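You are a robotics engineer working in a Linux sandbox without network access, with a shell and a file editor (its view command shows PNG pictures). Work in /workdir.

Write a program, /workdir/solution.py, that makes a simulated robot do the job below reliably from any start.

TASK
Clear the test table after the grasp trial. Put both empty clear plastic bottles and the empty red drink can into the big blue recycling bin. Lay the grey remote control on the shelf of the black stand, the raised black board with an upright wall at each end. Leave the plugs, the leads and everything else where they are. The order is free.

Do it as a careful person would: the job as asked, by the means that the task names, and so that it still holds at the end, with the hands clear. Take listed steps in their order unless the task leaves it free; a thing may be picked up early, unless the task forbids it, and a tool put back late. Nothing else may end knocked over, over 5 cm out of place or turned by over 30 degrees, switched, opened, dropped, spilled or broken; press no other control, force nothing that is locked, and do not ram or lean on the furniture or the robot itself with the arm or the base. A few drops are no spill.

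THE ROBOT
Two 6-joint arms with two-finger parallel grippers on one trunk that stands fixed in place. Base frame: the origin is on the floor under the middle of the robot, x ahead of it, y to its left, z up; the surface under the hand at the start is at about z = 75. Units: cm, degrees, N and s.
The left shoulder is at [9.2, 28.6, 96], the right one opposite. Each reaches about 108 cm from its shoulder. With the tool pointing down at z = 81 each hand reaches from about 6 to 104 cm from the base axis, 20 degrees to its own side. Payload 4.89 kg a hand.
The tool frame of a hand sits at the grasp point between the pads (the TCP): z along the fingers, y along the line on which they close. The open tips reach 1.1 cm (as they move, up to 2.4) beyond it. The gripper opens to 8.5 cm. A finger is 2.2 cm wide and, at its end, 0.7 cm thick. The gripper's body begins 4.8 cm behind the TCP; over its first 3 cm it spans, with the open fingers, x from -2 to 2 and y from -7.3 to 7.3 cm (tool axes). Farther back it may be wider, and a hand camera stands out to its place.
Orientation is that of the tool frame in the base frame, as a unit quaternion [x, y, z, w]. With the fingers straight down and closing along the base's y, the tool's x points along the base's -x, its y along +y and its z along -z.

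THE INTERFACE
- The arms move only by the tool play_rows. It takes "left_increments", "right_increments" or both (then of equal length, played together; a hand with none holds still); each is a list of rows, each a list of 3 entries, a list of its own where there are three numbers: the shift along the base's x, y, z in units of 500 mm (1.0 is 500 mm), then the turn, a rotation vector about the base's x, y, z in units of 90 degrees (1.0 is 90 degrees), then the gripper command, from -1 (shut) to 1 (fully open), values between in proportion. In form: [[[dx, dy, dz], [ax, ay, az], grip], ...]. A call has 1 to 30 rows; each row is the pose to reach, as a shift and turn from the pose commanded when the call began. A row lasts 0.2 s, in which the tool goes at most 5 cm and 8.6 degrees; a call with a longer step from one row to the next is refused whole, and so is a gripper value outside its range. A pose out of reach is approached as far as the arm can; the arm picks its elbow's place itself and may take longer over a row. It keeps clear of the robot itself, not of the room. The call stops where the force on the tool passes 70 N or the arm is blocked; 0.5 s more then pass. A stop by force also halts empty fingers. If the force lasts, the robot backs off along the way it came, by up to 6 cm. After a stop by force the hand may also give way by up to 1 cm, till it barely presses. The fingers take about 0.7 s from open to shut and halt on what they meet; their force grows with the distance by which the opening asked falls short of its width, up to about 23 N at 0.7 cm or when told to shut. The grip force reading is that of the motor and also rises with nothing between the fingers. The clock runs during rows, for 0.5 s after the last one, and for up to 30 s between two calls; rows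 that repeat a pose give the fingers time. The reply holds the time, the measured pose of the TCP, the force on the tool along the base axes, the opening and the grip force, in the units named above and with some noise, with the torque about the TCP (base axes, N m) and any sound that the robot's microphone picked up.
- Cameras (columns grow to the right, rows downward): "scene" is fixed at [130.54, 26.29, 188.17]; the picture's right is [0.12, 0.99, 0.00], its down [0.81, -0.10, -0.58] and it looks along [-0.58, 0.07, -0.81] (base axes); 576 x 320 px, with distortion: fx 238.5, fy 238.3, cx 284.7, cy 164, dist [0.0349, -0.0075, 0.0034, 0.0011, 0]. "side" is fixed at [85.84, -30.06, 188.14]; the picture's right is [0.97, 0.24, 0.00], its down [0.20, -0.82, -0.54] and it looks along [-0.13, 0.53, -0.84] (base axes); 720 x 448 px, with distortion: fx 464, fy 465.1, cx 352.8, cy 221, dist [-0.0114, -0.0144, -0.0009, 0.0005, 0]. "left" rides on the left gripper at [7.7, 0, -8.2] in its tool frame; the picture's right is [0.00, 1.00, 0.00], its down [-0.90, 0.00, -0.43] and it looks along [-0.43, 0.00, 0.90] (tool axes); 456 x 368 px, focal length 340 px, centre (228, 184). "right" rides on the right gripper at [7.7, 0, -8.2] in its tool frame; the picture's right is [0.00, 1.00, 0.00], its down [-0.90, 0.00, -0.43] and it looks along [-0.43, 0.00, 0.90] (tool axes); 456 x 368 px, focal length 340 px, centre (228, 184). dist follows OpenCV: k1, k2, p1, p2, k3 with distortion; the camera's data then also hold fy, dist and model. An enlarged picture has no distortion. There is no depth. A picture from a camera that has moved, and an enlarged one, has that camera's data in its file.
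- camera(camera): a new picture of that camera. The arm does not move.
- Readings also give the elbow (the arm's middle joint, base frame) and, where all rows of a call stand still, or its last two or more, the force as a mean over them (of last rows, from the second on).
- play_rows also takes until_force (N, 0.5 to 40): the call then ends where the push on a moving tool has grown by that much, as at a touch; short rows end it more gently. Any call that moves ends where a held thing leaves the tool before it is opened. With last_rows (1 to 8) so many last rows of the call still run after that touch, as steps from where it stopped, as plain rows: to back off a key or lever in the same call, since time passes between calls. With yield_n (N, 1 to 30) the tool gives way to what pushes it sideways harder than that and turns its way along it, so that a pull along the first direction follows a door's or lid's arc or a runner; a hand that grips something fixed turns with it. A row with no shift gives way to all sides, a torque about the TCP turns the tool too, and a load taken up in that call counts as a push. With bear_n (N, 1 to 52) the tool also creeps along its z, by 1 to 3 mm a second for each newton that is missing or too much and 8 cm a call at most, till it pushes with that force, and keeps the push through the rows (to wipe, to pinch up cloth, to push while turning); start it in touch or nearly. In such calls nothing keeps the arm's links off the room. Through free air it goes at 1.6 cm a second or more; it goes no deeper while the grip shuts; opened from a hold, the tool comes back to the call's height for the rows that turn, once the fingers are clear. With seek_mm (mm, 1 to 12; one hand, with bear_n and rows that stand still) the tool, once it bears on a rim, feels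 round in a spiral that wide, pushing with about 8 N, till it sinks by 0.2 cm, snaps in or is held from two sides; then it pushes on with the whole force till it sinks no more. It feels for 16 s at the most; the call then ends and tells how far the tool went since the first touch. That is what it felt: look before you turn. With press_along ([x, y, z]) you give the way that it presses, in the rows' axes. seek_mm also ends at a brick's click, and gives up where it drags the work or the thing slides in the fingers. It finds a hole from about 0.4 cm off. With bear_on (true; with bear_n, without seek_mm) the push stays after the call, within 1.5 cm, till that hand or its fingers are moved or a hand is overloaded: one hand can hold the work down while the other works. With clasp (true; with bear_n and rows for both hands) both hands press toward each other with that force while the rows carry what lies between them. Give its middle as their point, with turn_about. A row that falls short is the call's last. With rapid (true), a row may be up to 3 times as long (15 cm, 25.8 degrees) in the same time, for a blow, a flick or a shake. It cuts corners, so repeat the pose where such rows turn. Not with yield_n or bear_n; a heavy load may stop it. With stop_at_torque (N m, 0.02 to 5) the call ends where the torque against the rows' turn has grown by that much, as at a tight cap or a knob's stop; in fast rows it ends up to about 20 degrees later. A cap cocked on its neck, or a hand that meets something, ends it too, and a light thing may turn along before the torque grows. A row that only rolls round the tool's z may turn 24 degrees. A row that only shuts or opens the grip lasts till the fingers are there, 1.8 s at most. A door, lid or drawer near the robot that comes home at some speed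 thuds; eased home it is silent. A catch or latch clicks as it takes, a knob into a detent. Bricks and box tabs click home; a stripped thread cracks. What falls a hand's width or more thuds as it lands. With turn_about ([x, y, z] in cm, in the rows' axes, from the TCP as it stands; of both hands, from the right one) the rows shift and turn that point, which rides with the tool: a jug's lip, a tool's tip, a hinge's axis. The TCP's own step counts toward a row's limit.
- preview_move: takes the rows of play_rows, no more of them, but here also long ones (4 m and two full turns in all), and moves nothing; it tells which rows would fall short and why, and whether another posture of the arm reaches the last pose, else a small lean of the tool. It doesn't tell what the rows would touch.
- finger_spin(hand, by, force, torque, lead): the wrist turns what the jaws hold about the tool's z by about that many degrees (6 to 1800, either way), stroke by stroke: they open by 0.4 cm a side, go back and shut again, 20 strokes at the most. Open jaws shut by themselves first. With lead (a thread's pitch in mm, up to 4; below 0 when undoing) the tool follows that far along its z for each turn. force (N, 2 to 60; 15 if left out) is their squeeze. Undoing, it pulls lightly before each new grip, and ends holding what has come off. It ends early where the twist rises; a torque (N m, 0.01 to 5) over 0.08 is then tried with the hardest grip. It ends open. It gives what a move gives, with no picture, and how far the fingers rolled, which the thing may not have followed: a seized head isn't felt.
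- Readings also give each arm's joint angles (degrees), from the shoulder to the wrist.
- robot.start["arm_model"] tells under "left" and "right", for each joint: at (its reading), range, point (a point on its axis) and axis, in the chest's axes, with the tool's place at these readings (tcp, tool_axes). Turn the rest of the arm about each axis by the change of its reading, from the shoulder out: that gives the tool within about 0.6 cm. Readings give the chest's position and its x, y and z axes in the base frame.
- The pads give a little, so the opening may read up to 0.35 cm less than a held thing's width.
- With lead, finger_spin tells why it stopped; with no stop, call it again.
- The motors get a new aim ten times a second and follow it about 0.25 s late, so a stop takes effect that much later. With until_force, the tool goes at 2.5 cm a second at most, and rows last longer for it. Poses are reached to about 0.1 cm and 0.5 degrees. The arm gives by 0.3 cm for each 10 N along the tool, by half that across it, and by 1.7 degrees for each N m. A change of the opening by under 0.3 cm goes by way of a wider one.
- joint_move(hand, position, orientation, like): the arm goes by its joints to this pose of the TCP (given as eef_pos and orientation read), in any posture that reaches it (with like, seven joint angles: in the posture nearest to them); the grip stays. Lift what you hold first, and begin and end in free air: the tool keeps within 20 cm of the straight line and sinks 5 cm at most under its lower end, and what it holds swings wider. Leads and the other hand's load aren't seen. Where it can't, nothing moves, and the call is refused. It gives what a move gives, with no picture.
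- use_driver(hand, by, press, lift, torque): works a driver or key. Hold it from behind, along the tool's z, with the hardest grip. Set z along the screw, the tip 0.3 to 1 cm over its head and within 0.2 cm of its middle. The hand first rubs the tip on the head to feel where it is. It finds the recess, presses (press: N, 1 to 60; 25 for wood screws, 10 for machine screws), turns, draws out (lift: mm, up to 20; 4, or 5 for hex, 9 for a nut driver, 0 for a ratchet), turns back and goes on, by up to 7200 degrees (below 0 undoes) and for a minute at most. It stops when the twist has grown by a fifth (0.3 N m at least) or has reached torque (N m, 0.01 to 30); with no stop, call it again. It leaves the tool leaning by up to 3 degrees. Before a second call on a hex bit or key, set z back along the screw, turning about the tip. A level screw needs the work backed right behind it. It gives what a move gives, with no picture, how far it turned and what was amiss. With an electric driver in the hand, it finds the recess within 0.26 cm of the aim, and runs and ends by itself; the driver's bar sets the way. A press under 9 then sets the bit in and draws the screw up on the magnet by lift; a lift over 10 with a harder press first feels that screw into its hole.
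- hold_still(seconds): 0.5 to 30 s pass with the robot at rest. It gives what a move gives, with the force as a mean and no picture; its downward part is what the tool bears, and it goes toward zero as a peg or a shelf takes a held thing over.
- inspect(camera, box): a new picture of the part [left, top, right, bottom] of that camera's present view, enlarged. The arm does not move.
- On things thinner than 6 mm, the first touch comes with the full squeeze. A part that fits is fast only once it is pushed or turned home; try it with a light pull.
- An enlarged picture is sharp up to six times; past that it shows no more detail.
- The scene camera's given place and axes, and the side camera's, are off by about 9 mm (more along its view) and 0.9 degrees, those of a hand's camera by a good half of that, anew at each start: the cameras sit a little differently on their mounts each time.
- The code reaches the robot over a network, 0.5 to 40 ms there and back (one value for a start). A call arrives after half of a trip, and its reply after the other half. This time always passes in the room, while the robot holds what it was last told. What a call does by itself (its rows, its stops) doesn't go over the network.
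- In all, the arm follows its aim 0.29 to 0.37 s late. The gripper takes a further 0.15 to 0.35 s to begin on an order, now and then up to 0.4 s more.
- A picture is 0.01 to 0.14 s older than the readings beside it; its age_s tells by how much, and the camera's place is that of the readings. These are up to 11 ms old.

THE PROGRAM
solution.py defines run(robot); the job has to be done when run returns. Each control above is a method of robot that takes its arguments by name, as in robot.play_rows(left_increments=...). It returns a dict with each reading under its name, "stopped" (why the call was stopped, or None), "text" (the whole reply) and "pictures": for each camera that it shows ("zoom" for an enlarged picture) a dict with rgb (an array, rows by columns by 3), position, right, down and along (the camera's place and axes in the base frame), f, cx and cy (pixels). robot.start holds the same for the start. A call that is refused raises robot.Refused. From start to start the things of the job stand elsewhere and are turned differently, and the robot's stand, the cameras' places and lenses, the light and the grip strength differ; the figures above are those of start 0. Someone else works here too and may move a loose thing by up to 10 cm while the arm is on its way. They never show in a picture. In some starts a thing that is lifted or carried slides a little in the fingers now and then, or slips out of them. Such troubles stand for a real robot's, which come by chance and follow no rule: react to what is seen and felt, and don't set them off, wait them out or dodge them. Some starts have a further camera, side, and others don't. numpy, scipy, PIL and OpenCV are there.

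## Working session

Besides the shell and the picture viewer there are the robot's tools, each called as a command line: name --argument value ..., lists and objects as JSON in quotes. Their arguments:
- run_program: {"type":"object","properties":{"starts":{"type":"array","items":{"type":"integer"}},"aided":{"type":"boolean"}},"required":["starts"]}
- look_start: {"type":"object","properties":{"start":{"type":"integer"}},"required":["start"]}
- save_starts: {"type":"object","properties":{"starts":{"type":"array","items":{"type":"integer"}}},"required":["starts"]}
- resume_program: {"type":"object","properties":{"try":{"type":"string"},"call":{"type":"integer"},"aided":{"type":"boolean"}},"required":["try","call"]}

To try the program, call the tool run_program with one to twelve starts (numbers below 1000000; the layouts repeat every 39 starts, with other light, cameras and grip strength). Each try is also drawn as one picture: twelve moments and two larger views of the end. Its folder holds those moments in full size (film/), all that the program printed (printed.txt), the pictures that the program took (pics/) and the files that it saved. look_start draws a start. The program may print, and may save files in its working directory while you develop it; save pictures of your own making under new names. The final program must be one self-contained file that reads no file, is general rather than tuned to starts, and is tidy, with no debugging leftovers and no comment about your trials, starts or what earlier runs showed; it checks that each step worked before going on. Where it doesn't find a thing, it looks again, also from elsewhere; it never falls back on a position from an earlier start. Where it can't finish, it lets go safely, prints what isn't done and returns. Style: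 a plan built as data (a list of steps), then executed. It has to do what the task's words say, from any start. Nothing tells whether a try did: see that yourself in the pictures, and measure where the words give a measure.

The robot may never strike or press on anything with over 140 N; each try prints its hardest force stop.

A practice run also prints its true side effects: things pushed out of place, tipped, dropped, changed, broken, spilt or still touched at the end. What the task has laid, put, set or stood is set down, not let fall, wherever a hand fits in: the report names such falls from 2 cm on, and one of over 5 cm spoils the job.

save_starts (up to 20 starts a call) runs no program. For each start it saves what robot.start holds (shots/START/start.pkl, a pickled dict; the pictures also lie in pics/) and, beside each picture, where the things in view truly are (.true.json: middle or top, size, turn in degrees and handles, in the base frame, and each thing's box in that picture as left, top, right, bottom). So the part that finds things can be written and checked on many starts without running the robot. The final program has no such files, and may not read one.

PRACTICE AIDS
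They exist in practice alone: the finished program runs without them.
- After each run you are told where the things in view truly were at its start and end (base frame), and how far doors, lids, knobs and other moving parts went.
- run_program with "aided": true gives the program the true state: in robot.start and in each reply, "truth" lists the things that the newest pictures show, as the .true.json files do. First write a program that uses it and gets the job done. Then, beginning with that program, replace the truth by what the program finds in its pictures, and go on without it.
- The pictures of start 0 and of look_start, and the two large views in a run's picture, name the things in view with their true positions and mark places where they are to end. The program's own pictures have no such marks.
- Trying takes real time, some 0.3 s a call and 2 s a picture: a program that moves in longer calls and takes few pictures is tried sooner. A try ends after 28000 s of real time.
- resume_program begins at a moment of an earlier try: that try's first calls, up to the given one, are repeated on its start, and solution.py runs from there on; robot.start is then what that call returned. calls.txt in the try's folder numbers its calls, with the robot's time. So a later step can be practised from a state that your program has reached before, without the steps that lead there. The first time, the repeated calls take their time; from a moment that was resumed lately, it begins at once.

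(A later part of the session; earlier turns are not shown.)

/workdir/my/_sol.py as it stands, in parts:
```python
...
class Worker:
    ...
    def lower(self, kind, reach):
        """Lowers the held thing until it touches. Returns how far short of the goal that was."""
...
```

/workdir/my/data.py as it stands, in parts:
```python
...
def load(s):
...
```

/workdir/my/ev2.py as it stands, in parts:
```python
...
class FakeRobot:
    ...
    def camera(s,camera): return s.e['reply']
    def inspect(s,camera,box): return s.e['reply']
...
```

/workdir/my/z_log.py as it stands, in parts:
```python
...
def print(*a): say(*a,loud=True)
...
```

resume_program --try "028_start16" --call 89

```text
start 16: the program ran to its end; ended at 186 s after 1 calls; force stops 0; side effects: recycling was pushed out of place; picture: runs/030_start16/film.png
truly, at the start (base frame, cm): water bottle middle [69.4, 5.1, 78.1], turned -121.0 degrees; recycling bin middle [31.4, 30.3, 88.5], turned 86.0 degrees; water bottle middle [83.1, 20.3, 78.1], turned -21.0 degrees; drink can middle [34.8, 59.5, 81.1], turned -146.0 degrees; remote control middle [104.8, 12.4, 75.9], turned 107.0 degrees; black stand shelf top [96.8, 54.8, 100.6], turned -90.0 degrees
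truly, at the end (base frame, cm): water bottle middle [69.4, 5.1, 78.1], turned -121.0 degrees; recycling bin middle [33.1, 4.3, 88.5], turned 80.0 degrees; water bottle middle [83.1, 20.3, 78.1], turned -21.0 degrees; drink can middle [29.1, 2.0, 81.5], turned -12.0 degrees; remote control middle [104.8, 12.4, 75.9], turned 107.0 degrees; black stand shelf top [96.8, 54.8, 100.6], turned -90.0 degrees
truly, parts that move: rail carriage slides from 0 (shut) to 90 (open) mm: 0 at the start, 0 to 0 on the way, 0 at the end
{'left_eef_pos': [29.79, 4.34, 133.34], 'left_orientation': [0.975, -0.001, 0.223, 0.002], 'left_ft_force': [0.0, 0.3, -0.4], 'left_mean force': [-0.07, 0.17, -0.17], 'left_ft_torque': [-0.01, 0.0, 0.01], 'left_opening': 8.53, 'left_finger_force': 0.1, 'left_elbow': [0.15, 48.16, 137.87]}
```

```bash
cd /workdir; cut -c1-170 runs/028_start16/trace.txt | grep -v "afar off" | awk '$1>=200' | head -150; cat my/z_log.py
```

```text
256 p49 touch -0.8 16.2
277 p56 exam bottle[32.9,-19.6,78.2]19 err 0.1 179d t90
277 p57   reach_onto_table r t15 y0.00 o9 2.3 1.9
312 p62 STOP stopped in row 7 (right hand): the held thing left the tool; the commanded pose is now the measured 
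313 p62 the bottle slipped out of the fingers; trying again
326 p65 exam bottle[83.1,20.4,78.2]-110 err 0.1 1d t90
326 p66 NUDGE plan bottle [8.  0.5]
326 p66   direct l t44 y0.00 o10 2.2 2.0
346 p67 BIN SEEMED MOVED bin[32.8,4.6,75.0]S err 0.4 0d t0
356 p72 bin[33.2,4.4,75.0]S err 0.2 0d t0
356 p72 the bin has been moved; trying again
370 p75 exam bottle[83.2,20.3,78.2]-110 err 0.1 0d t90
370 p76 afar none 0
370 p76 NUDGE plan bottle [0.8 7.6]
370 p76   direct l t44 y0.00 o10 1.5 2.3
373 p77 afar none 0
376 p78 BIN SEEMED MOVED bin[32.7,4.9,75.0]S err 0.7 0d t0
409 p87 bin[33.2,4.4,75.0]S err 0.2 0d t0
409 p87 the bin has been moved; trying again
422 p90 exam bottle[83.2,20.3,78.2]-111 err 0.1 -0d t90
422 p91 afar none 0
422 p91   direct l t44 y0.00 o10 2.2 2.3
425 p92 afar none 0
432 p93 afar none 0
508 p101 bin[33.3,4.4,75.0]S err 0.2 0d t0
528 p103 search remote[104.8,12.3,76.0]106 err 0.1 -0d t0 | bottle[33.8,-16.4,78.2]21 err 0.2 179d t90
542 p105 exam bottle[33.9,-16.5,78.2]21 err 0.1 179d t90
542 p106 NUDGE plan bottle [-2.   5.5]
542 p106   reach_onto_table r t15 y0.00 o2 2.4 1.9
542 p107 BIN SEEMED MOVED bin[33.6,4.1,75.0]S err 0.5 0d t0
577 p115 bin[33.3,4.4,75.0]S err 0.2 0d t0
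577 p115 the bin has been moved; trying again
587 p117 exam bottle[33.8,-16.5,78.2]21 err 0.2 180d t90
587 p118   reach_onto_table r t15 y0.00 o9 0.3 1.9
640 p127 exam bottle[35.4,-17.0,85.2]S err 0.1 0d t0
640 p128   direct r t12 y0.00 o10 2.4 2.1
703 p139 bin[33.2,4.3,75.0]S err 0.1 0d t0
723 p143 exam remote[104.8,12.3,76.0]107 err 0.1 1d t0
740 p148 bin[33.2,4.5,75.0]S err 0.2 0d t0
787 p152 bin[31.9,-21.2,75.0]S err 0.2 0d t0
800 p153 exam remote[104.7,12.3,76.0]106 err 0.1 -0d t0
800 p154   swing l -3.6
832 p157 exam remote[102.4,8.4,76.0]158 err 0.0 -1d t0
832 p158   direct l t32 y0.00 o1 2.4 2.2
850 p160 STOP stopped in row 7 (left hand): the held thing left the tool; the commanded pose is now the measured o
851 p160 the remote slipped out of the fingers; trying again
856 p161 search remote[101.7,8.2,76.0]160 err 0.0 -1d t0
866 p162 exam remote[101.7,8.2,76.0]160 err 0.0 -1d t0
866 p163   direct l t32 y-0.00 o1 2.4 2.2
911 p167 exam remote[87.4,54.8,101.6]132 err 0.1 -1d t0
921 p169 bin[32.0,-21.2,75.0]S err 0.2 0d t0
976 p173 bin[31.2,30.6,75.0]S err 0.1 0d t0
979 p173 All is done.


import pickle, sys
KINDS={'drink can':'can','water bottle':'bottle','remote control':'remote','recycling bin':'bin'}
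LOG=[]; TRUE={}
class Spy:
    def __init__(s,robot): s.r,s.start,s.Refused,s.last,s.body=robot,robot.start,robot.Refused,None,None
    def __getattr__(s,name):
        def call(**k):
            r=getattr(s.r,name)(**k)
            if name in('camera','inspect'):
                f=sys._getframe(2); note=f.f_code.co_name; note=f.f_back.f_code.co_name if note=='look_at' else note
                LOG.append(dict(cam=k['camera'] if name=='camera' else 'zoom',note=note,reply=r,readings={a:b for a,b in W[0].body.readings.items() if a not in('pictures','truth')}))
                for kind in set(KINDS.values()):
                    t=[t for t in r.get('truth',[]) if KINDS.get(t['name'])==kind]
                    if t: TRUE[kind]=t
            return r
        return call
W=[]
def yaw_of(t): return np.degrees(np.arctan2(t.axis[1],t.axis[0]))
def vs(t):
    s=f"{t.kind}{t.middle.round(1).tolist()}{'S' if t.standing else int(yaw_of(t))}".replace(' ','')
    if t.kind not in TRUE: return s
    u=min(TRUE[t.kind],key=lambda u:np.linalg.norm(u['centre'][:2]-t.middle[:2]))
    a=0 if t.standing else (yaw_of(t)-u['yaw']+(0 if t.kind=='remote' else 90)+180)%360-180
    if t.kind!='bottle': a=(a+90)%180-90
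    return s+f" err {np.linalg.norm(u['centre'][:2]-t.middle[:2]):.1f} {a:.0f}d t{u['tilt']}"
import builtins,re
TRACE=open('trace.txt','w')
def say(*a,loud=False):
    line=' '.join(map(str,(f"{W[0].body.readings['time_s']:.0f} p{len(LOG)}",*a))); TRACE.write(line+'\n'); TRACE.flush()
    big=[float(x) for x in re.findall(r'err ([\d.]+)',line)]
    if loud or max(big,default=0)>(2 if 'search' in line else 0.7) or re.search(r'mount|MOVED|touch [2-9]|touch 1\.[5-9]|STOP(?!.*left the tool)',line): builtins.print(line[:200])
def print(*a): say(*a,loud=True)
def after(cls,name,f):
    g=getattr(cls,name) if cls else globals()[name]
    def h(*a,**k):
        r=g(*a,**k); f(r,*a); return r
    h.__name__=name
    setattr(cls,name,h) if cls else globals().__setitem__(name,h)
_init=Worker.__init__
def init(s,robot): W.append(s); _init(s,robot)
Worker.__init__=init
def desc(p):
    if not p: return 'none'
    if isinstance(p,Swing): return f'swing {p.pick.hand[0]} {p.pick.score:.1f}'
    return (p.destination.func.__name__+' ' if isinstance(p.destination,partial) else 'direct ')+f"{p.pick.hand[0]} t{np.degrees(np.arccos(-p.pick.goal[2,2])):.0f} y{p.pick.goal[2,1]:.2f} o{np.linalg.inv(p.grasp.held)[0,3]:.0f} {p.pick.score:.1f} {p.place.score:.1f}"
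after(Worker,'examine',lambda r,s,t:say('exam',vs(t)))
after(Worker,'search',lambda r,s,k:say('search',' | '.join(vs(t) for t in s.world.things if not s.world.in_bin(t))))
after(Worker,'measure_bin',lambda r,s,*a:say(vs(bin_at(s.world.bin))))
after(Worker,'glance_at_bin',lambda r,s:r and say('BIN SEEMED MOVED',vs(bin_at(s.world.bin))))
def afar(r,s,at):
    spot,gain=r; T=TRUE.get('bin')
    if s.scene_error is None or not T: return
    true=np.array(T[0]['centre'][:2])
    if spot is None: say('afar none 0')
    else: say('afar off %.1f belief %.1f at 0 gain %.2f'%(np.linalg.norm(spot-s.scene_error-true),np.linalg.norm(s.world.bin-true),gain))
after(Worker,'bin_from_afar',afar)
after(Worker,'lower',lambda r,s,k,reach:(r>0.8 or r<-0.5) and say(f'touch {r:.1f}',s.body.readings[reach.hand+'_finger_force']))
after(None,'fit_stand',lambda r,*a:say('stand',r[0][:2,3].round(1),np.degrees(r[0][1,0]).round(1),round(float(r[1]),2)))
after(None,'find_mount',lambda r,a,w:len(a)>4 and r[1]<0.88 and say('mount',len(a),round(r[1],2)))
after(Body,'play',lambda r,s,h,p:r and 'changed by' not in r and say('STOP',r[:100]))
after(Worker,'take_over',lambda r,s,o,*a:print('takeover',r,o.hand,o.goal[:3,3].round(),s.body.readings[other(o.hand)+'_finger_force'],s.body.opening(other(o.hand))))
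_shift,_swing,_run=Worker.shift,Worker.swing,run
def shift(s,t,m): say(' ',desc(m)); _shift(s,t,m)
def swing(s,t,m): say(' ',desc(m)); _swing(s,t,m)
Worker.shift,Worker.swing=shift,swing
def run(robot):
    try: _run(Spy(robot))
    finally:
        [print(l) for l in W[0].body.readings['text'].split('\n') if 'hardest' in l]
        pickle.dump(LOG,open('log.pkl','wb')); pickle.dump((W[0].whites if 0 else W[0].eyes.whites,W[0].eyes.mounts),open('eyes.pkl','wb'))
```

```bash
cd /workdir; cat my/lm.py; python my/lm.py 028_start16:33,71,100,138,147,151,168,172 && echo ok
```

```text
import sys,cv2,numpy as np,pickle
ims=[]
for spec in sys.argv[1:]:
    run,nums=spec.split(':'); L=pickle.load(open(f'/workdir/runs/{run}/log.pkl','rb'))
    for n in nums.split(','):
        e=L[int(n)-1]; im=cv2.resize(e['reply']['pictures'][e['cam']]['rgb'][...,::-1].copy(),(456,368)); cv2.putText(im,f"{run} {n} {e['note']}",(5,18),0,0.5,(0,0,255),2); ims.append(im)
while len(ims)%3: ims.append(0*ims[0])
cv2.imwrite('/workdir/m.png',np.vstack([np.hstack(ims[i:i+3]) for i in range(0,len(ims),3)]))
ok
```

```bash
cd /workdir; python my/lm.py 028_start16:34,72,101,139,148,152,169,173 && echo ok
```

```text
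ok
```

View /workdir/m.png

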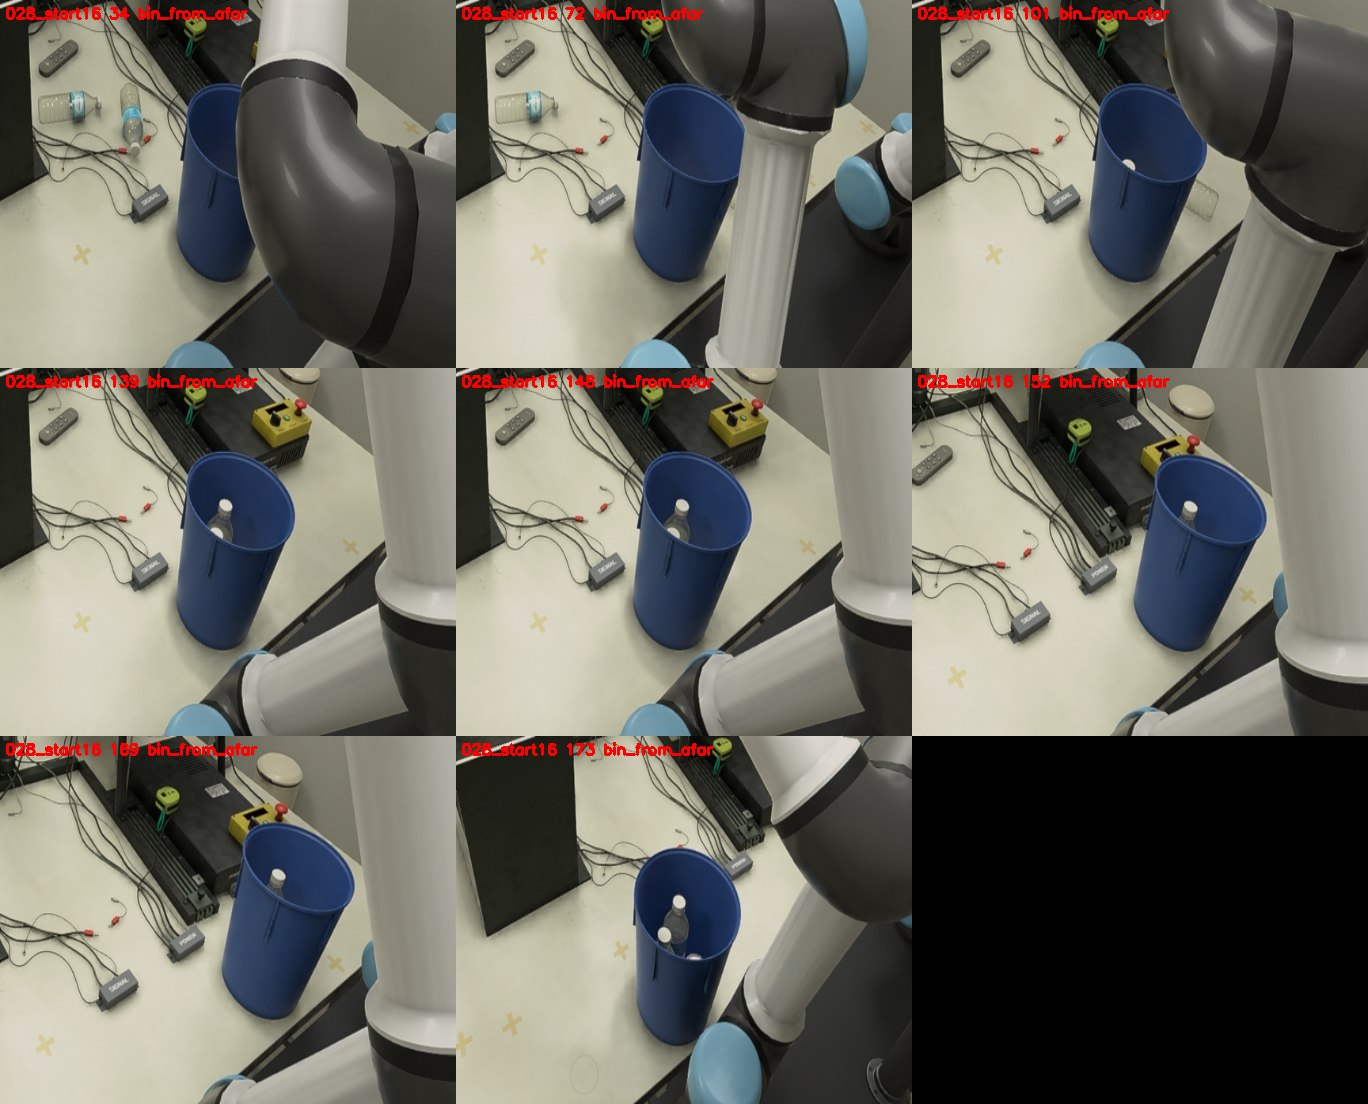

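```bash
cd /workdir; python my/lm.py 028_start16:33,71,100,138,147,151,168,172 && echo ok
```

```text
ok
```

View /workdir/m.png

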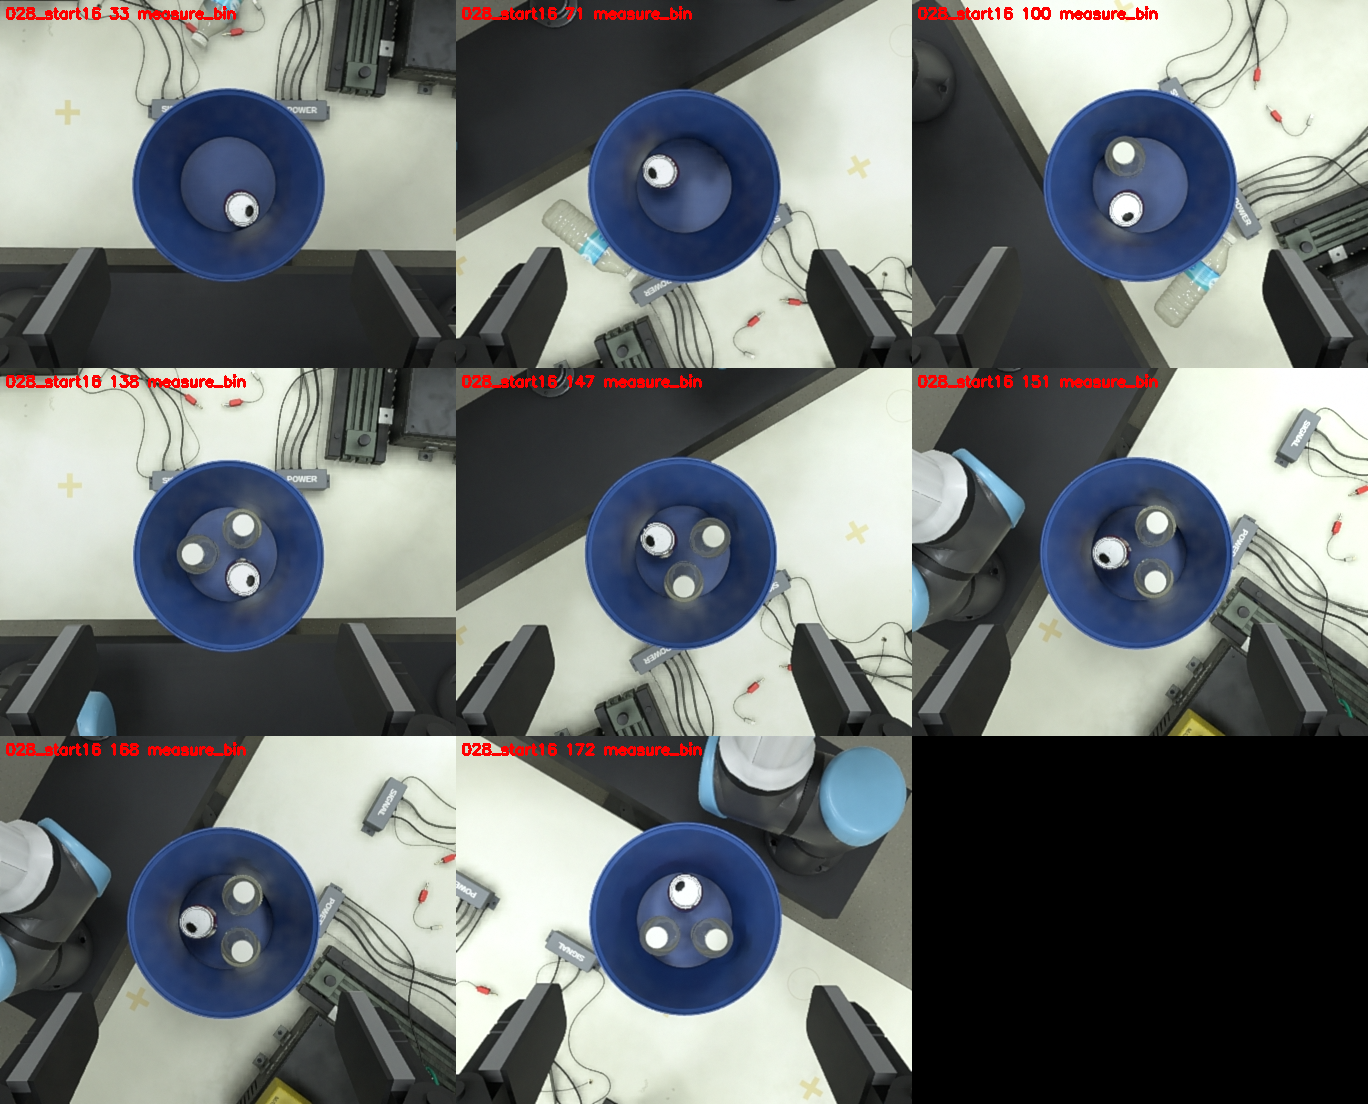

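```bash
cd /workdir; python - <<'E'
import pickle,cv2,numpy as np
L=pickle.load(open('runs/028_start16/log.pkl','rb'))
ims=[]
for n in (33,100,138,147,151,172):
    e=L[n-1]; im=e['reply']['pictures'][e['cam']]['rgb'][...,::-1]
    ims.append(cv2.resize(im[124:244,168:288],(440,440),interpolation=cv2.INTER_CUBIC))
    print(n,[(t['name'],np.round(t['centre'],2).tolist(),t.get('tilt'),t.get('size')) for t in e['reply']['truth'] if t['name'] in('drink can','water bottle','recycling bin')])
cv2.imwrite('m.png',np.vstack([np.hstack(ims[:3]),np.hstack(ims[3:])]))
E
awk '$2>=640 && $2<=706' runs/028_start16/calls.txt
```

```text
33 [('water bottle', [69.4, 5.1, 78.1], 90, [6.4, 6.4, 20.3]), ('recycling bin', [33.1, 4.3, 88.5], 0, [24.0, 24.0, 27.0]), ('water bottle', [83.1, 20.3, 78.1], 90, [6.4, 6.4, 20.3]), ('drink can', [29.1, 2.0, 81.5], 0, [6.6, 6.6, 12.2])]
100 [('water bottle', [33.9, -16.6, 78.2], 90, [6.4, 6.4, 20.3]), ('recycling bin', [33.1, 4.3, 88.5], 0, [24.0, 24.0, 27.0]), ('water bottle', [33.3, 9.5, 85.5], 0, [6.4, 6.4, 20.3]), ('drink can', [29.1, 2.0, 81.5], 0, [6.6, 6.6, 12.2])]
138 [('water bottle', [37.4, 2.2, 85.5], 0, [6.4, 6.4, 20.3]), ('recycling bin', [33.1, 4.3, 88.5], 0, [24.0, 24.0, 27.0]), ('water bottle', [33.3, 9.5, 85.5], 0, [6.4, 6.4, 20.3]), ('drink can', [29.1, 2.0, 81.5], 0, [6.6, 6.6, 12.2])]
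147 [('water bottle', [37.4, 2.2, 85.5], 0, [6.4, 6.4, 20.3]), ('recycling bin', [33.1, 4.3, 88.5], 0, [24.0, 24.0, 27.0]), ('water bottle', [33.3, 9.5, 85.5], 0, [6.4, 6.4, 20.3]), ('drink can', [29.1, 2.0, 81.5], 0, [6.6, 6.6, 12.2])]
151 [('water bottle', [36.0, -23.7, 85.5], 0, [6.4, 6.4, 20.3]), ('recycling bin', [31.8, -21.4, 88.5], 0, [24.0, 24.0, 27.0]), ('water bottle', [32.1, -16.2, 85.5], 0, [6.4, 6.4, 20.3]), ('drink can', [27.7, -23.7, 81.5], 0, [6.6, 6.6, 12.2])]
172 [('water bottle', [35.4, 28.3, 85.5], 0, [6.4, 6.4, 20.3]), ('recycling bin', [31.1, 30.5, 88.5], 0, [24.0, 24.0, 27.0]), ('water bottle', [31.4, 35.8, 85.5], 0, [6.4, 6.4, 20.3]), ('drink can', [27.1, 28.2, 81.5], 0, [6.6, 6.6, 12.2])]
325 641.0 s inspect
326 644.5 s play_rows
327 646.9 s play_rows
328 647.0 s inspect
329 648.5 s play_rows
330 649.9 s play_rows
331 649.9 s inspect
332 651.5 s play_rows
333 651.5 s inspect
334 653.0 s play_rows
335 653.1 s inspect
336 654.6 s play_rows
337 654.6 s inspect
338 654.7 s camera
339 659.6 s play_rows
340 661.4 s play_rows
341 663.1 s play_rows
342 665.2 s play_rows
343 665.4 s inspect
344 668.1 s play_rows
345 668.1 s inspect
346 670.6 s play_rows
347 672.6 s play_rows
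348 675.0 s play_rows
349 675.1 s inspect
350 681.8 s play_rows
351 688.2 s play_rows
352 691.2 s play_rows
353 692.6 s play_rows
354 694.4 s play_rows
355 698.0 s play_rows
356 701.0 s play_rows
357 702.6 s play_rows
358 702.6 s camera
359 702.7 s inspect
```

View /workdir/m.png

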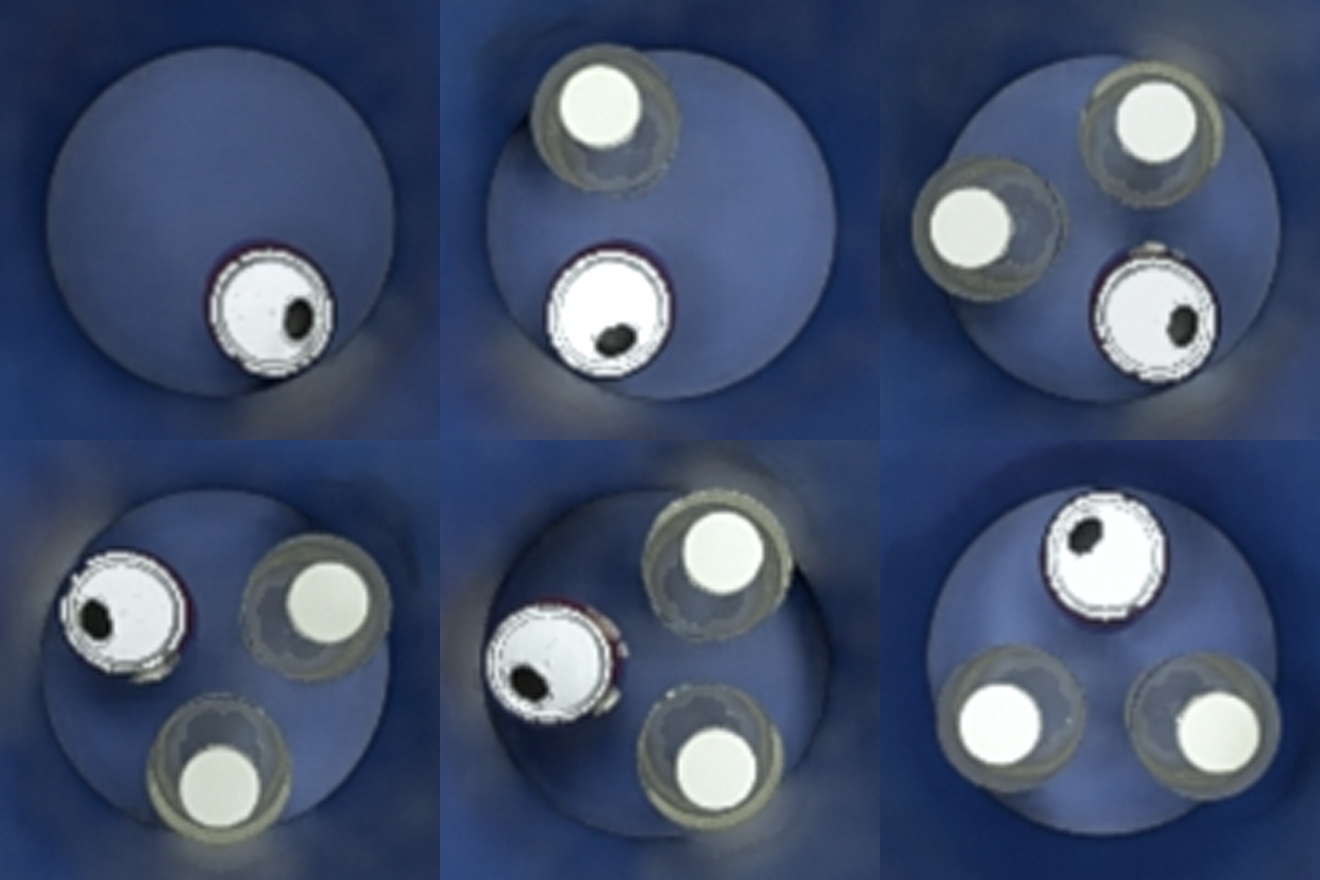

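```bash
cd /workdir; python - <<'E'
import pickle,cv2,numpy as np
L=pickle.load(open('runs/028_start16/log.pkl','rb'))
last=None
for n,e in enumerate(L,1):
    for t in e['reply'].get('truth',[]):
        if t['name']=='drink can':
            d={k:v for k,v in t.items() if k not in('box','boxes','pixels')}
            s=str(d)
            if s!=last: print(n,e['readings']['time_s'],s[:260])
            last=s
E
awk '$2>=125 && $2<=186' runs/028_start16/calls.txt | tr '\n' ';'
```

```text
1 8.1 {'name': 'drink can', 'centre': [34.8, 59.5, 81.1], 'size': [6.6, 6.6, 12.2], 'yaw': -146.0, 'tilt': 0, 'foot_top_z': [75.0, 87.2]}
31 150.5 {'name': 'drink can', 'centre': [48.9, 26.1, 104.9], 'size': [6.6, 6.6, 12.2], 'yaw': 66.0, 'tilt': 16, 'foot_top_z': [97.8, 111.9]}
32 157.5 {'name': 'drink can', 'centre': [29.0, 2.0, 111.5], 'size': [6.6, 6.6, 12.2], 'yaw': -13.0, 'tilt': 0, 'foot_top_z': [105.4, 117.6]}
33 184.3 {'name': 'drink can', 'centre': [29.1, 2.0, 81.5], 'size': [6.6, 6.6, 12.2], 'yaw': -13.0, 'tilt': 0, 'foot_top_z': [75.4, 87.6]}
151 787.0 {'name': 'drink can', 'centre': [27.7, -23.7, 81.5], 'size': [6.6, 6.6, 12.2], 'yaw': -14.0, 'tilt': 0, 'foot_top_z': [75.4, 87.6]}
172 975.6 {'name': 'drink can', 'centre': [27.1, 28.2, 81.5], 'size': [6.6, 6.6, 12.2], 'yaw': -14.0, 'tilt': 0, 'foot_top_z': [75.4, 87.6]}
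66 126.5 s play_rows;67 126.5 s inspect;68 126.6 s camera;69 131.4 s play_rows;70 133.8 s play_rows;71 135.0 s play_rows;72 136.4 s play_rows;73 138.0 s play_rows;74 140.2 s play_rows;75 144.2 s play_rows;76 147.7 s play_rows;77 150.5 s play_rows;78 150.5 s inspect;79 152.7 s play_rows;80 155.1 s play_rows;81 157.5 s play_rows;82 157.6 s inspect;83 164.3 s play_rows;84 170.7 s play_rows;85 173.9 s play_rows;86 175.5 s play_rows;87 177.3 s play_rows;88 180.9 s play_rows;89 184.3 s play_rows;90 184.3 s camera;91 184.4 s inspect;
```

resume_program --try "028_start16" --call 476

```text
start 16: the program ran to its end; ended at 978 s after 1 calls; force stops 0; side effects: remote tipped; recycling was pushed out of place; remote was dropped, not set down; remote control was let fall 36 cm into its place; picture: runs/031_start16/film.png
truly, at the start (base frame, cm): water bottle middle [69.4, 5.1, 78.1], turned -121.0 degrees; recycling bin middle [31.4, 30.3, 88.5], turned 86.0 degrees; water bottle middle [83.1, 20.3, 78.1], turned -21.0 degrees; drink can middle [34.8, 59.5, 81.1], turned -146.0 degrees; remote control middle [104.8, 12.4, 75.9], turned 107.0 degrees; black stand shelf top [96.8, 54.8, 100.6], turned -90.0 degrees
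truly, at the end (base frame, cm): water bottle middle [37.6, -33.5, 85.3], turned -50.0 degrees; recycling bin middle [31.6, -21.4, 88.5], turned 78.0 degrees; water bottle middle [32.4, -15.4, 85.5], turned 118.0 degrees; drink can middle [27.5, -23.8, 81.5], turned -14.0 degrees; remote control middle [87.1, 22.7, 76.1], turned 77.0 degrees; black stand shelf top [96.8, 54.8, 100.6], turned -90.0 degrees
truly, parts that move: rail carriage slides from 0 (shut) to 90 (open) mm: 0 at the start, 0 to 0 on the way, 0 at the end; arm supply main switch turns from 0 (shut) to 90 (open) degrees: 0 at the start, 0 to 0 on the way, 0 at the end; arm supply start button slides from 0 (shut) to 2 (open) mm: -0 at the start, -0 to -0 on the way, -0 at the end; red stop knob slides from 0 (shut) to 6 (open) mm: 0 at the start, 0 to 0 on the way, 0 at the end
{'left_eef_pos': [34.1, 32.37, 133.51], 'left_orientation': [-0.254, 0.941, -0.05, -0.22], 'left_ft_force': [-0.7, 1.0, -0.5], 'left_mean force': [0.04, -0.33, -0.01], 'left_ft_torque': [0.01, -0.02, -0.01], 'left_opening': 8.53, 'left_finger_force': 0.1, 'left_elbow': [-0.07, 39.78, 137.94]}
```

```bash
cd /workdir; cat my/z_grip.py | head -40; cat > my/sq.sh <<'E'
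#!/bin/bash
cat > /workdir/solution.py <<X
def run(robot):
    for o in $1:
        r = robot.play_rows(left_increments=[[[0,0,0],[0,0,0],2*o/8.5-1]]*2)
        print(o, r['left_opening'], r['left_finger_force'], r['left_ft_force'])
    r = robot.play_rows(left_increments=[[[0,0,0.02],[0,0,0],2*o/8.5-1]]*3)
    print(o, r['left_opening'], r['left_finger_force'], r['left_ft_force'])
X
E
chmod +x my/sq.sh; my/sq.sh "[6.2,6.1,6.0,5.9,5.8,5.7,5.6,5.5]"; grep -n "class Grasp" -A12 src/d_grasp.py; grep -n "def grasps" -A45 src/d_grasp.py | head -90
```

```text
def run(robot):
    b=Body(robot); h='left'
    for o in [7.4,7.0,6.65,6.55,6.5,6.45,6.4,6.35,6.3,6.25,6.2,6.1,6.0,5.9]:
        b.set_grip(h,o); r=b.readings
        print(o,r[h+'_opening'],r[h+'_finger_force'],r['time_s'],[l for l in r['text'].split('\n') if 'sound' in l.lower()],end=' | ')
        b.force(h); r=b.readings
        print(r[h+'_opening'],r[h+'_finger_force'])
10:class Grasp:
11-    """One way to take a thing."""
12-    held: np.ndarray    # the thing's pose in the tool frame
13-    width: float        # between the pads when they hold it
14-    opening: float      # on the way there
15-    cost: float
16-    tools: np.ndarray   # the tool poses that give this grasp
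17-
18-
19-@dataclass
20-class Reach:
21-    """A straight way in, from a hover pose to the goal, and back."""
22-    hand: str
35:def grasps_of(thing):
36-    """The ways in which a thing can be taken as it lies or stands."""
37-    grasps = []
38-
39-    def add(tools, width, opening, cost):
40-        tools = tools.reshape(-1, 4, 4)
41-        grasps.append(Grasp(np.linalg.inv(tools[0]) @ thing.pose, width, opening, cost, tools))
42-
43-    for flip in (1, -1):
44-        if thing.standing:
45-            point, width = (CAP + 0.6, 3.1) if thing.kind == "bottle" else (3.0, 6.6)
46-            for tilt in (0, 12, 24, 32)[flip < 0:]:
47-                tools = tilted_tool(thing.middle + point * Z, level(np.arange(0, 360, 15.0)), tilt, flip)
48-                add(tools, width, FULL_OPENING, tilt / 40)
49-        elif thing.kind == "remote":
50-            for offset, tilt in grid(np.arange(-5.4, 5.5, 1.8), np.arange(-48, 49, 8)).T:
51-                tool = tilted_tool(thing.middle + offset * thing.axis, thing.axis, tilt, flip)
52-                tool = shifted(tool, -(tip_reach(5.3) - 0.5) * tool[:3, 2])
53-                low = tool[2, 3] + tip_reach(5.3) * tool[2, 2] - 1.1 * abs(tool[2, 0])
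54-                tool = shifted(tool, (thing.middle[2] - REMOTE_THICKNESS / 2 + 0.3 - low) * Z)
55-                add(tool, 5.3, FULL_OPENING, (offset / 4) ** 2 + abs(tilt) / 60)
56-        else:
57-            holds = [(CAP, 3.1, 0), (1.5, 6.4, 1)] if thing.kind == "bottle" else [(2, 6.6, 0), (-2, 6.6, 0)]
58-            for (point, width, cost), tilt in itertools.product(holds, (56, 50, 44, 38, 28, 15, 0)):
59-                tool = tilted_tool(thing.middle + point * thing.axis, np.sign(point) * thing.axis, tilt, flip)
60-                add(shifted(tool, -0.8 * tool[:3, 2]), width, min(width + 4, FULL_OPENING), cost + tilt / 100)
61-    return grasps
62-
63-
64-def awkward_grasps(thing):
65-    """More ways to take a bottle or can that has rolled against something: anywhere along it, and from aslant."""
66-    holds = [(-7, 6.4), (-3, 6.4), (1.5, 6.4), (CAP, 3.1)] if thing.kind == "bottle" else [(-3.8, 6.6), (0, 6.6), (3.5, 6.6)]
67-    rolls = np.array([turned(roll * thing.axis) for roll in (0, -15, 15, -28, 28, -38, 38)])
68-    grasps = []
69-    for (point, width), tilt, flip in itertools.product(holds, (0, -25, 25, -45, 45), (1, -1)):
70-        tool = tilted_tool(point * thing.axis, thing.axis, tilt, flip)
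71-        tools = shifted(rolls @ shifted(tool, -0.8 * tool[:3, 2]), thing.middle)
72-        cost = abs(point) / 15 + abs(tilt) / 100
73-        grasps.append(Grasp(np.linalg.inv(tools[0]) @ thing.pose, width, width + 1.3, cost, tools))
74-    return grasps
75-
76-
77-def load_of(kind, held):
78-    """The held thing's balls in the tool frame."""
79-    return np.c_[place_points(held, BALLS[kind][:, :3]), BALLS[kind][:, 3]]
80-
```

resume_program --try "028_start16" --call 69

```text
start 16: the program ran to its end; ended at 144 s after 9 calls; force stops 0; side effects: recycling was pushed out of place; can is still touched; picture: runs/032_start16/film.png
truly, at the start (base frame, cm): water bottle middle [69.4, 5.1, 78.1], turned -121.0 degrees; recycling bin middle [31.4, 30.3, 88.5], turned 86.0 degrees; water bottle middle [83.1, 20.3, 78.1], turned -21.0 degrees; drink can middle [34.8, 59.5, 81.1], turned -146.0 degrees; remote control middle [104.8, 12.4, 75.9], turned 107.0 degrees; black stand shelf top [96.8, 54.8, 100.6], turned -90.0 degrees
truly, at the end (base frame, cm): water bottle middle [69.4, 5.1, 78.1], turned -121.0 degrees; recycling bin middle [33.1, 4.3, 88.5], turned 80.0 degrees; water bottle middle [83.1, 20.3, 78.1], turned -21.0 degrees; drink can middle [34.8, 59.5, 82.0], turned -146.0 degrees; remote control middle [104.8, 12.4, 75.9], turned 107.0 degrees; black stand shelf top [96.8, 54.8, 100.6], turned -90.0 degrees; wooden peg middle [56.7, 91.2, 78.5], turned -90.0 degrees; peg board middle [49.5, 97.0, 76.4], turned -88.0 degrees; wooden peg middle [56.0, 97.2, 78.5], turned -90.0 degrees
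truly, parts that move: rail carriage slides from 0 (shut) to 90 (open) mm: 0 at the start, 0 to 0 on the way, 0 at the end
6.2 6.39 5.3 [-0.3, -0.6, 1.9]
6.1 6.35 9.4 [-0.7, -0.1, 1.0]
6.0 6.35 11.6 [-0.7, -0.7, 0.6]
5.9 6.33 14.4 [-0.9, -0.7, -0.2]
5.8 6.17 14.6 [-0.9, -0.5, 3.9]
5.7 6.17 17.6 [0.0, -0.8, 4.5]
5.6 6.02 18.5 [-0.4, -1.4, 3.0]
5.5 6.02 18.6 [-0.2, -0.6, 3.8]
5.5 6.02 18.1 [0.0, 0.3, -0.9]
```

```bash
cd /workdir; my/sq.sh "[6.28,6.2,6.12,6.04,5.96,5.88,5.8,5.7,5.6,5.4,5.2,5.0,4.5]"; python - <<'E'
import pickle
L=pickle.load(open('runs/028_start16/log.pkl','rb'))
for n in (30,31,32,33):
    r=L[n-1]['readings']; print(n,r['time_s'],r['left_opening'],r['left_finger_force'],r['left_eef_pos'],r['left_orientation'])
E
```

```text
30 126.5 8.51 0.1 [34.27, 57.8, 92.91] [-0.596, 0.775, 0.127, 0.165]
31 150.5 5.9 10.0 [49.04, 25.06, 107.73] [0.58, 0.81, -0.013, 0.084]
32 157.5 5.9 10.0 [28.84, 1.86, 114.51] [0.945, 0.253, -0.2, 0.055]
33 184.3 8.53 0.1 [29.83, 4.37, 133.32] [0.975, 0.0, 0.221, 0.002]
```

resume_program --try "028_start16" --call 69

```text
start 16: the program ran to its end; ended at 155 s after 14 calls; force stops 0; side effects: can broken; recycling was pushed out of place; can is still touched; picture: runs/033_start16/film.png
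truly, at the start (base frame, cm): water bottle middle [69.4, 5.1, 78.1], turned -121.0 degrees; recycling bin middle [31.4, 30.3, 88.5], turned 86.0 degrees; water bottle middle [83.1, 20.3, 78.1], turned -21.0 degrees; drink can middle [34.8, 59.5, 81.1], turned -146.0 degrees; remote control middle [104.8, 12.4, 75.9], turned 107.0 degrees; black stand shelf top [96.8, 54.8, 100.6], turned -90.0 degrees
truly, at the end (base frame, cm): water bottle middle [69.4, 5.1, 78.1], turned -121.0 degrees; recycling bin middle [33.1, 4.3, 88.5], turned 80.0 degrees; water bottle middle [83.1, 20.3, 78.1], turned -21.0 degrees; drink can middle [34.8, 59.6, 81.9], turned -147.0 degrees; remote control middle [104.8, 12.4, 75.9], turned 107.0 degrees; black stand shelf top [96.8, 54.8, 100.6], turned -90.0 degrees; wooden peg middle [56.7, 91.2, 78.5], turned -90.0 degrees; peg board middle [49.5, 97.0, 76.4], turned -88.0 degrees; wooden peg middle [56.0, 97.2, 78.5], turned -90.0 degrees
6.28 6.36 0.0 [-0.5, 0.1, -1.0]
6.2 6.21 0.0 [0.0, 0.5, 0.8]
6.12 6.21 0.1 [0.5, 0.3, -0.5]
6.04 6.07 0.0 [0.5, -0.4, 0.2]
5.96 7.52 0.1 [0.3, 0.3, 0.0]
5.88 6.01 3.8 [0.5, -0.5, -0.2]
5.8 5.95 6.6 [0.9, -1.2, -0.5]
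5.7 5.95 10.4 [0.4, -0.6, -0.1]
5.6 5.95 10.8 [0.7, 0.2, 1.0]
5.4 5.88 19.3 [0.0, -0.6, -0.3]
5.2 5.77 22.7 [0.0, -0.1, 3.9]
5.0 5.56 19.7 [0.7, 0.0, 3.5]
4.5 5.18 27.2 [-1.1, -0.4, 5.1]
4.5 5.18 23.6 [0.2, -0.6, -0.3]
```

```bash
cd /workdir; cat > solution.py <<'X'
def run(robot):
    import cv2
    for i,o in enumerate([6.28,6.28,6.2,6.2,6.12,6.04,6.04,5.9,8.5]):
        r = robot.play_rows(left_increments=[[[0,0,0],[0,0,0],2*o/8.5-1]]*2)
        print(o, r['time_s'], r['left_opening'], r['left_finger_force'], [l for l in r['text'].split('\n') if 'sound' in l.lower() or 'grip' in l.lower()])
        if i in (0,5,8): robot.camera(camera='left')
X
```

```text
(no output)
```

resume_program --try "028_start16" --call 69

```text
start 16: the program ran to its end; ended at 145 s after 12 calls; force stops 0; side effects: can broken; recycling was pushed out of place; picture: runs/034_start16/film.png
truly, at the start (base frame, cm): water bottle middle [69.4, 5.1, 78.1], turned -121.0 degrees; recycling bin middle [31.4, 30.3, 88.5], turned 86.0 degrees; water bottle middle [83.1, 20.3, 78.1], turned -21.0 degrees; drink can middle [34.8, 59.5, 81.1], turned -146.0 degrees; remote control middle [104.8, 12.4, 75.9], turned 107.0 degrees; black stand shelf top [96.8, 54.8, 100.6], turned -90.0 degrees
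truly, at the end (base frame, cm): water bottle middle [69.4, 5.1, 78.1], turned -121.0 degrees; recycling bin middle [33.1, 4.3, 88.5], turned 80.0 degrees; water bottle middle [83.1, 20.3, 78.1], turned -21.0 degrees; drink can middle [34.8, 59.5, 81.1], turned -147.0 degrees; remote control middle [104.8, 12.4, 75.9], turned 107.0 degrees; black stand shelf top [96.8, 54.8, 100.6], turned -90.0 degrees; wooden peg middle [56.7, 91.2, 78.5], turned -90.0 degrees; peg board middle [49.5, 97.0, 76.4], turned -88.0 degrees; wooden peg middle [56.0, 97.2, 78.5], turned -90.0 degrees
6.28 134.3 5.92 19.9 []
6.28 135.1 6.38 0.0 []
6.2 136.7 6.62 0.1 []
6.2 137.7 6.25 0.1 []
6.12 139.3 6.16 0.0 []
6.04 140.9 6.02 0.1 []
6.04 142.0 6.02 0.0 []
5.9 143.7 6.02 2.1 []
8.5 145.3 8.52 0.2 []
```

```bash
cd /workdir; cat > solution.py <<'X'
def run(robot):
    def grip(o):
        r = robot.play_rows(left_increments=[[[0,0,0],[0,0,0],2*o/8.5-1]]*2)
        return f"{o}:{r['time_s']:.1f}s {r['left_opening']} {r['left_finger_force']}N"
    for i in range(14):
        print(' | '.join(grip(o) for o in (7.1,6.28,6.28,8.5)))
X
python - <<'E'
import pickle,glob
for f in sorted(glob.glob('/workdir/runs/02[0-8]_*/log.pkl')):
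    try: L=pickle.load(open(f,'rb'))
    except Exception as e: continue
    s=[]
    for e in L:
        r=e['readings']
        for h in('left','right'):
            if r[h+'_finger_force']>2 and r[h+'_opening']>5.5:
                v=f"{r[h+'_opening']:.2f}/{r[h+'_finger_force']:.0f}"
                if not s or abs(float(s[-1][:4])-r[h+'_opening'])>0.03: s.append(v)
    if s: print(f.split('/')[3],s)
E
```

```text
022_start1 ['6.51/11']
022_start17 ['6.48/9']
022_start24 ['6.19/12']
022_start27 ['6.31/9']
023_start23 ['5.99/10']
025_start0 ['6.18/8']
025_start23 ['6.47/10']
025_start3 ['6.43/11']
026_start0 ['6.12/10']
026_start22 ['8.59/4', '6.46/9']
026_start3 ['6.42/10']
027_start22 ['6.33/10']
027_start30 ['6.47/10', '5.82/10']
027_start7 ['6.50/9']
028_start11 ['6.26/8', '6.44/11', '6.35/8']
028_start16 ['5.90/10']
028_start22 ['6.30/12']
028_start27 ['6.46/13', '5.87/9']
```

resume_program --try "028_start16" --call 69

```text
start 16: the program ran to its end; ended at 210 s after 56 calls; force stops 0; side effects: can broken; recycling was pushed out of place; picture: runs/035_start16/film.png
truly, at the start (base frame, cm): water bottle middle [69.4, 5.1, 78.1], turned -121.0 degrees; recycling bin middle [31.4, 30.3, 88.5], turned 86.0 degrees; water bottle middle [83.1, 20.3, 78.1], turned -21.0 degrees; drink can middle [34.8, 59.5, 81.1], turned -146.0 degrees; remote control middle [104.8, 12.4, 75.9], turned 107.0 degrees; black stand shelf top [96.8, 54.8, 100.6], turned -90.0 degrees
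truly, at the end (base frame, cm): water bottle middle [69.4, 5.1, 78.1], turned -121.0 degrees; recycling bin middle [33.1, 4.3, 88.5], turned 80.0 degrees; water bottle middle [83.1, 20.3, 78.1], turned -21.0 degrees; drink can middle [34.8, 59.5, 81.1], turned -147.0 degrees; remote control middle [104.8, 12.4, 75.9], turned 107.0 degrees; black stand shelf top [96.8, 54.8, 100.6], turned -90.0 degrees; wooden peg middle [56.7, 91.2, 78.5], turned -90.0 degrees; peg board middle [49.5, 97.0, 76.4], turned -88.0 degrees; wooden peg middle [56.0, 97.2, 78.5], turned -90.0 degrees
7.1:133.4s 7.11 0.1N | 6.28:135.6s 6.4 4.3N | 6.28:136.7s 6.4 3.4N | 8.5:138.1s 8.54 0.1N
7.1:139.5s 7.13 0.1N | 6.28:141.7s 6.49 0.1N | 6.28:143.3s 6.31 0.0N | 8.5:144.7s 8.52 0.1N
7.1:146.2s 7.1 0.1N | 6.28:147.4s 6.33 0.0N | 6.28:148.4s 6.33 0.0N | 8.5:150.0s 8.54 0.0N
7.1:151.4s 7.13 0.2N | 6.28:152.8s 6.28 0.1N | 6.28:153.9s 6.28 0.1N | 8.5:155.3s 8.53 0.0N
7.1:156.7s 7.13 0.0N | 6.28:158.1s 6.33 0.1N | 6.28:159.2s 6.33 0.0N | 8.5:161.0s 8.52 0.1N
7.1:162.4s 7.12 0.0N | 6.28:163.8s 6.3 0.0N | 6.28:164.8s 6.3 0.0N | 8.5:166.2s 8.5 0.0N
7.1:167.7s 7.12 0.0N | 6.28:169.1s 6.34 0.0N | 6.28:170.1s 6.34 0.1N | 8.5:171.5s 8.51 0.0N
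7.1:173.2s 7.13 0.1N | 6.28:175.0s 6.32 0.0N | 6.28:176.0s 6.32 0.0N | 8.5:177.6s 8.54 0.0N
7.1:179.2s 7.11 0.0N | 6.28:180.4s 6.33 0.1N | 6.28:181.5s 6.33 0.1N | 8.5:182.9s 8.51 0.1N
7.1:184.3s 7.14 0.1N | 6.28:185.7s 6.32 0.1N | 6.28:186.8s 6.32 0.1N | 8.5:188.2s 8.52 0.0N
7.1:189.6s 7.1 0.1N | 6.28:191.0s 6.33 0.0N | 6.28:192.0s 6.33 0.0N | 8.5:193.4s 8.52 0.1N
7.1:194.9s 7.13 0.1N | 6.28:196.3s 6.31 0.1N | 6.28:197.3s 6.31 0.1N | 8.5:198.7s 8.5 0.1N
7.1:200.2s 7.14 0.0N | 6.28:201.6s 6.32 0.0N | 6.28:202.6s 6.32 0.1N | 8.5:204.2s 8.54 0.0N
7.1:205.6s 7.1 0.0N | 6.28:207.1s 6.34 0.2N | 6.28:208.1s 6.34 0.2N | 8.5:209.5s 8.53 0.1N
```

```bash
cd /workdir; cat > solution.py <<'X'
import time
def run(robot):
    def grip(o):
        r = robot.play_rows(left_increments=[[[0,0,0],[0,0,0],2*o/8.5-1]]*2)
        return f"{o}:{r['time_s']:.1f}s {r['left_opening']} {r['left_finger_force']}N"
    def watch(o,s):
        r = robot.play_rows(left_increments=[[[0,0,0.004*s],[0,0,0],2*o/8.5-1]])
        t0=r['time_s']; out=[f"{r['left_opening']}/{r['left_finger_force']:.0f}"]
        for i in range(16):
            time.sleep(0.07)
            r=robot.inspect(camera='scene',box=[0,0,20,20])
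            out.append(f"{r['left_opening']}/{r['left_finger_force']:.0f}")
        print(o,f"{r['time_s']-t0:.1f}s",' '.join(out))
    for i,o in enumerate((6.1,6.2,6.28)):
        watch(o,(-1)**i); print(grip(o),grip(8.5))
X
```

```text
(no output)
```

resume_program --try "028_start16" --call 69

```text
start 16: the program crashed; ended at 133 s after 2 calls; force stops 0; side effects: recycling was pushed out of place; can is still touched; picture: runs/036_start16/film.png
truly, at the start (base frame, cm): water bottle middle [69.4, 5.1, 78.1], turned -121.0 degrees; recycling bin middle [31.4, 30.3, 88.5], turned 86.0 degrees; water bottle middle [83.1, 20.3, 78.1], turned -21.0 degrees; drink can middle [34.8, 59.5, 81.1], turned -146.0 degrees; remote control middle [104.8, 12.4, 75.9], turned 107.0 degrees; black stand shelf top [96.8, 54.8, 100.6], turned -90.0 degrees
truly, at the end (base frame, cm): water bottle middle [69.4, 5.1, 78.1], turned -121.0 degrees; recycling bin middle [33.1, 4.3, 88.5], turned 80.0 degrees; water bottle middle [83.1, 20.3, 78.1], turned -21.0 degrees; drink can middle [34.8, 59.5, 81.1], turned -146.0 degrees; remote control middle [104.8, 12.4, 75.9], turned 107.0 degrees; black stand shelf top [96.8, 54.8, 100.6], turned -90.0 degrees; wooden peg middle [56.7, 91.2, 78.5], turned -90.0 degrees; peg board middle [49.5, 97.0, 76.4], turned -88.0 degrees; wooden peg middle [56.0, 97.2, 78.5], turned -90.0 degrees
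Traceback (most recent call last):
  File "solution.py", line 15, in run
    watch(o,(-1)**i); print(grip(o),grip(8.5))
    ~~~~~^^^^^^^^^^^
  File "solution.py", line 12, in watch
    out.append(f"{r['left_opening']}/{r['left_finger_force']:.0f}")
                  ~^^^^^^^^^^^^^^^^
KeyError: 'left_opening'
```

```bash
cd /workdir; python - <<'E'
import pickle
L=pickle.load(open('runs/028_start16/log.pkl','rb'))
print([k for k in L[29]['reply']], L[29]['reply']['text'][:600]); print([k for k in L[30]['reply']])
E
for r in runs/02[2-8]_*; do awk -v r=$r 'BEGIN{p=0} {d=$2-p; p=$2; if($4=="play_rows") s=s" "sprintf("%.1f",d); else if (s!~/\|$/) s=s" |"} END{print r, length(s)}' $r/calls.txt; done | head -3
```

```text
['stopped', 'text', 'taken', 'truth', 'pictures'] taken
['stopped', 'text', '1.69 times; it has an f, cx and cy of its own', 'truth', 'pictures']
runs/022_start1 1167
runs/022_start17 1240
runs/022_start23 1515
```

```bash
cd /workdir; cat > my/rep.sh <<'E'
#!/bin/bash
cat > /workdir/solution.py <<X
def run(robot):
    last=[robot.start['time_s']]
    def grip(o):
        r = robot.play_rows(${3:-left}_increments=[[[0,0,0],[0,0,0],2*o/8.5-1]]*2)
        d=r['time_s']-last[0]; last[0]=r['time_s']
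        return f"{d:.1f}s {r['${3:-left}_opening']}/{r['${3:-left}_finger_force']:.0f}"
    for i in range($2):
        print(' '.join(grip(o) for o in $1),end=' | '); grip(8.5)
X
E
chmod +x my/rep.sh; my/rep.sh "[6.1]" 20
```

```text
(no output)
```

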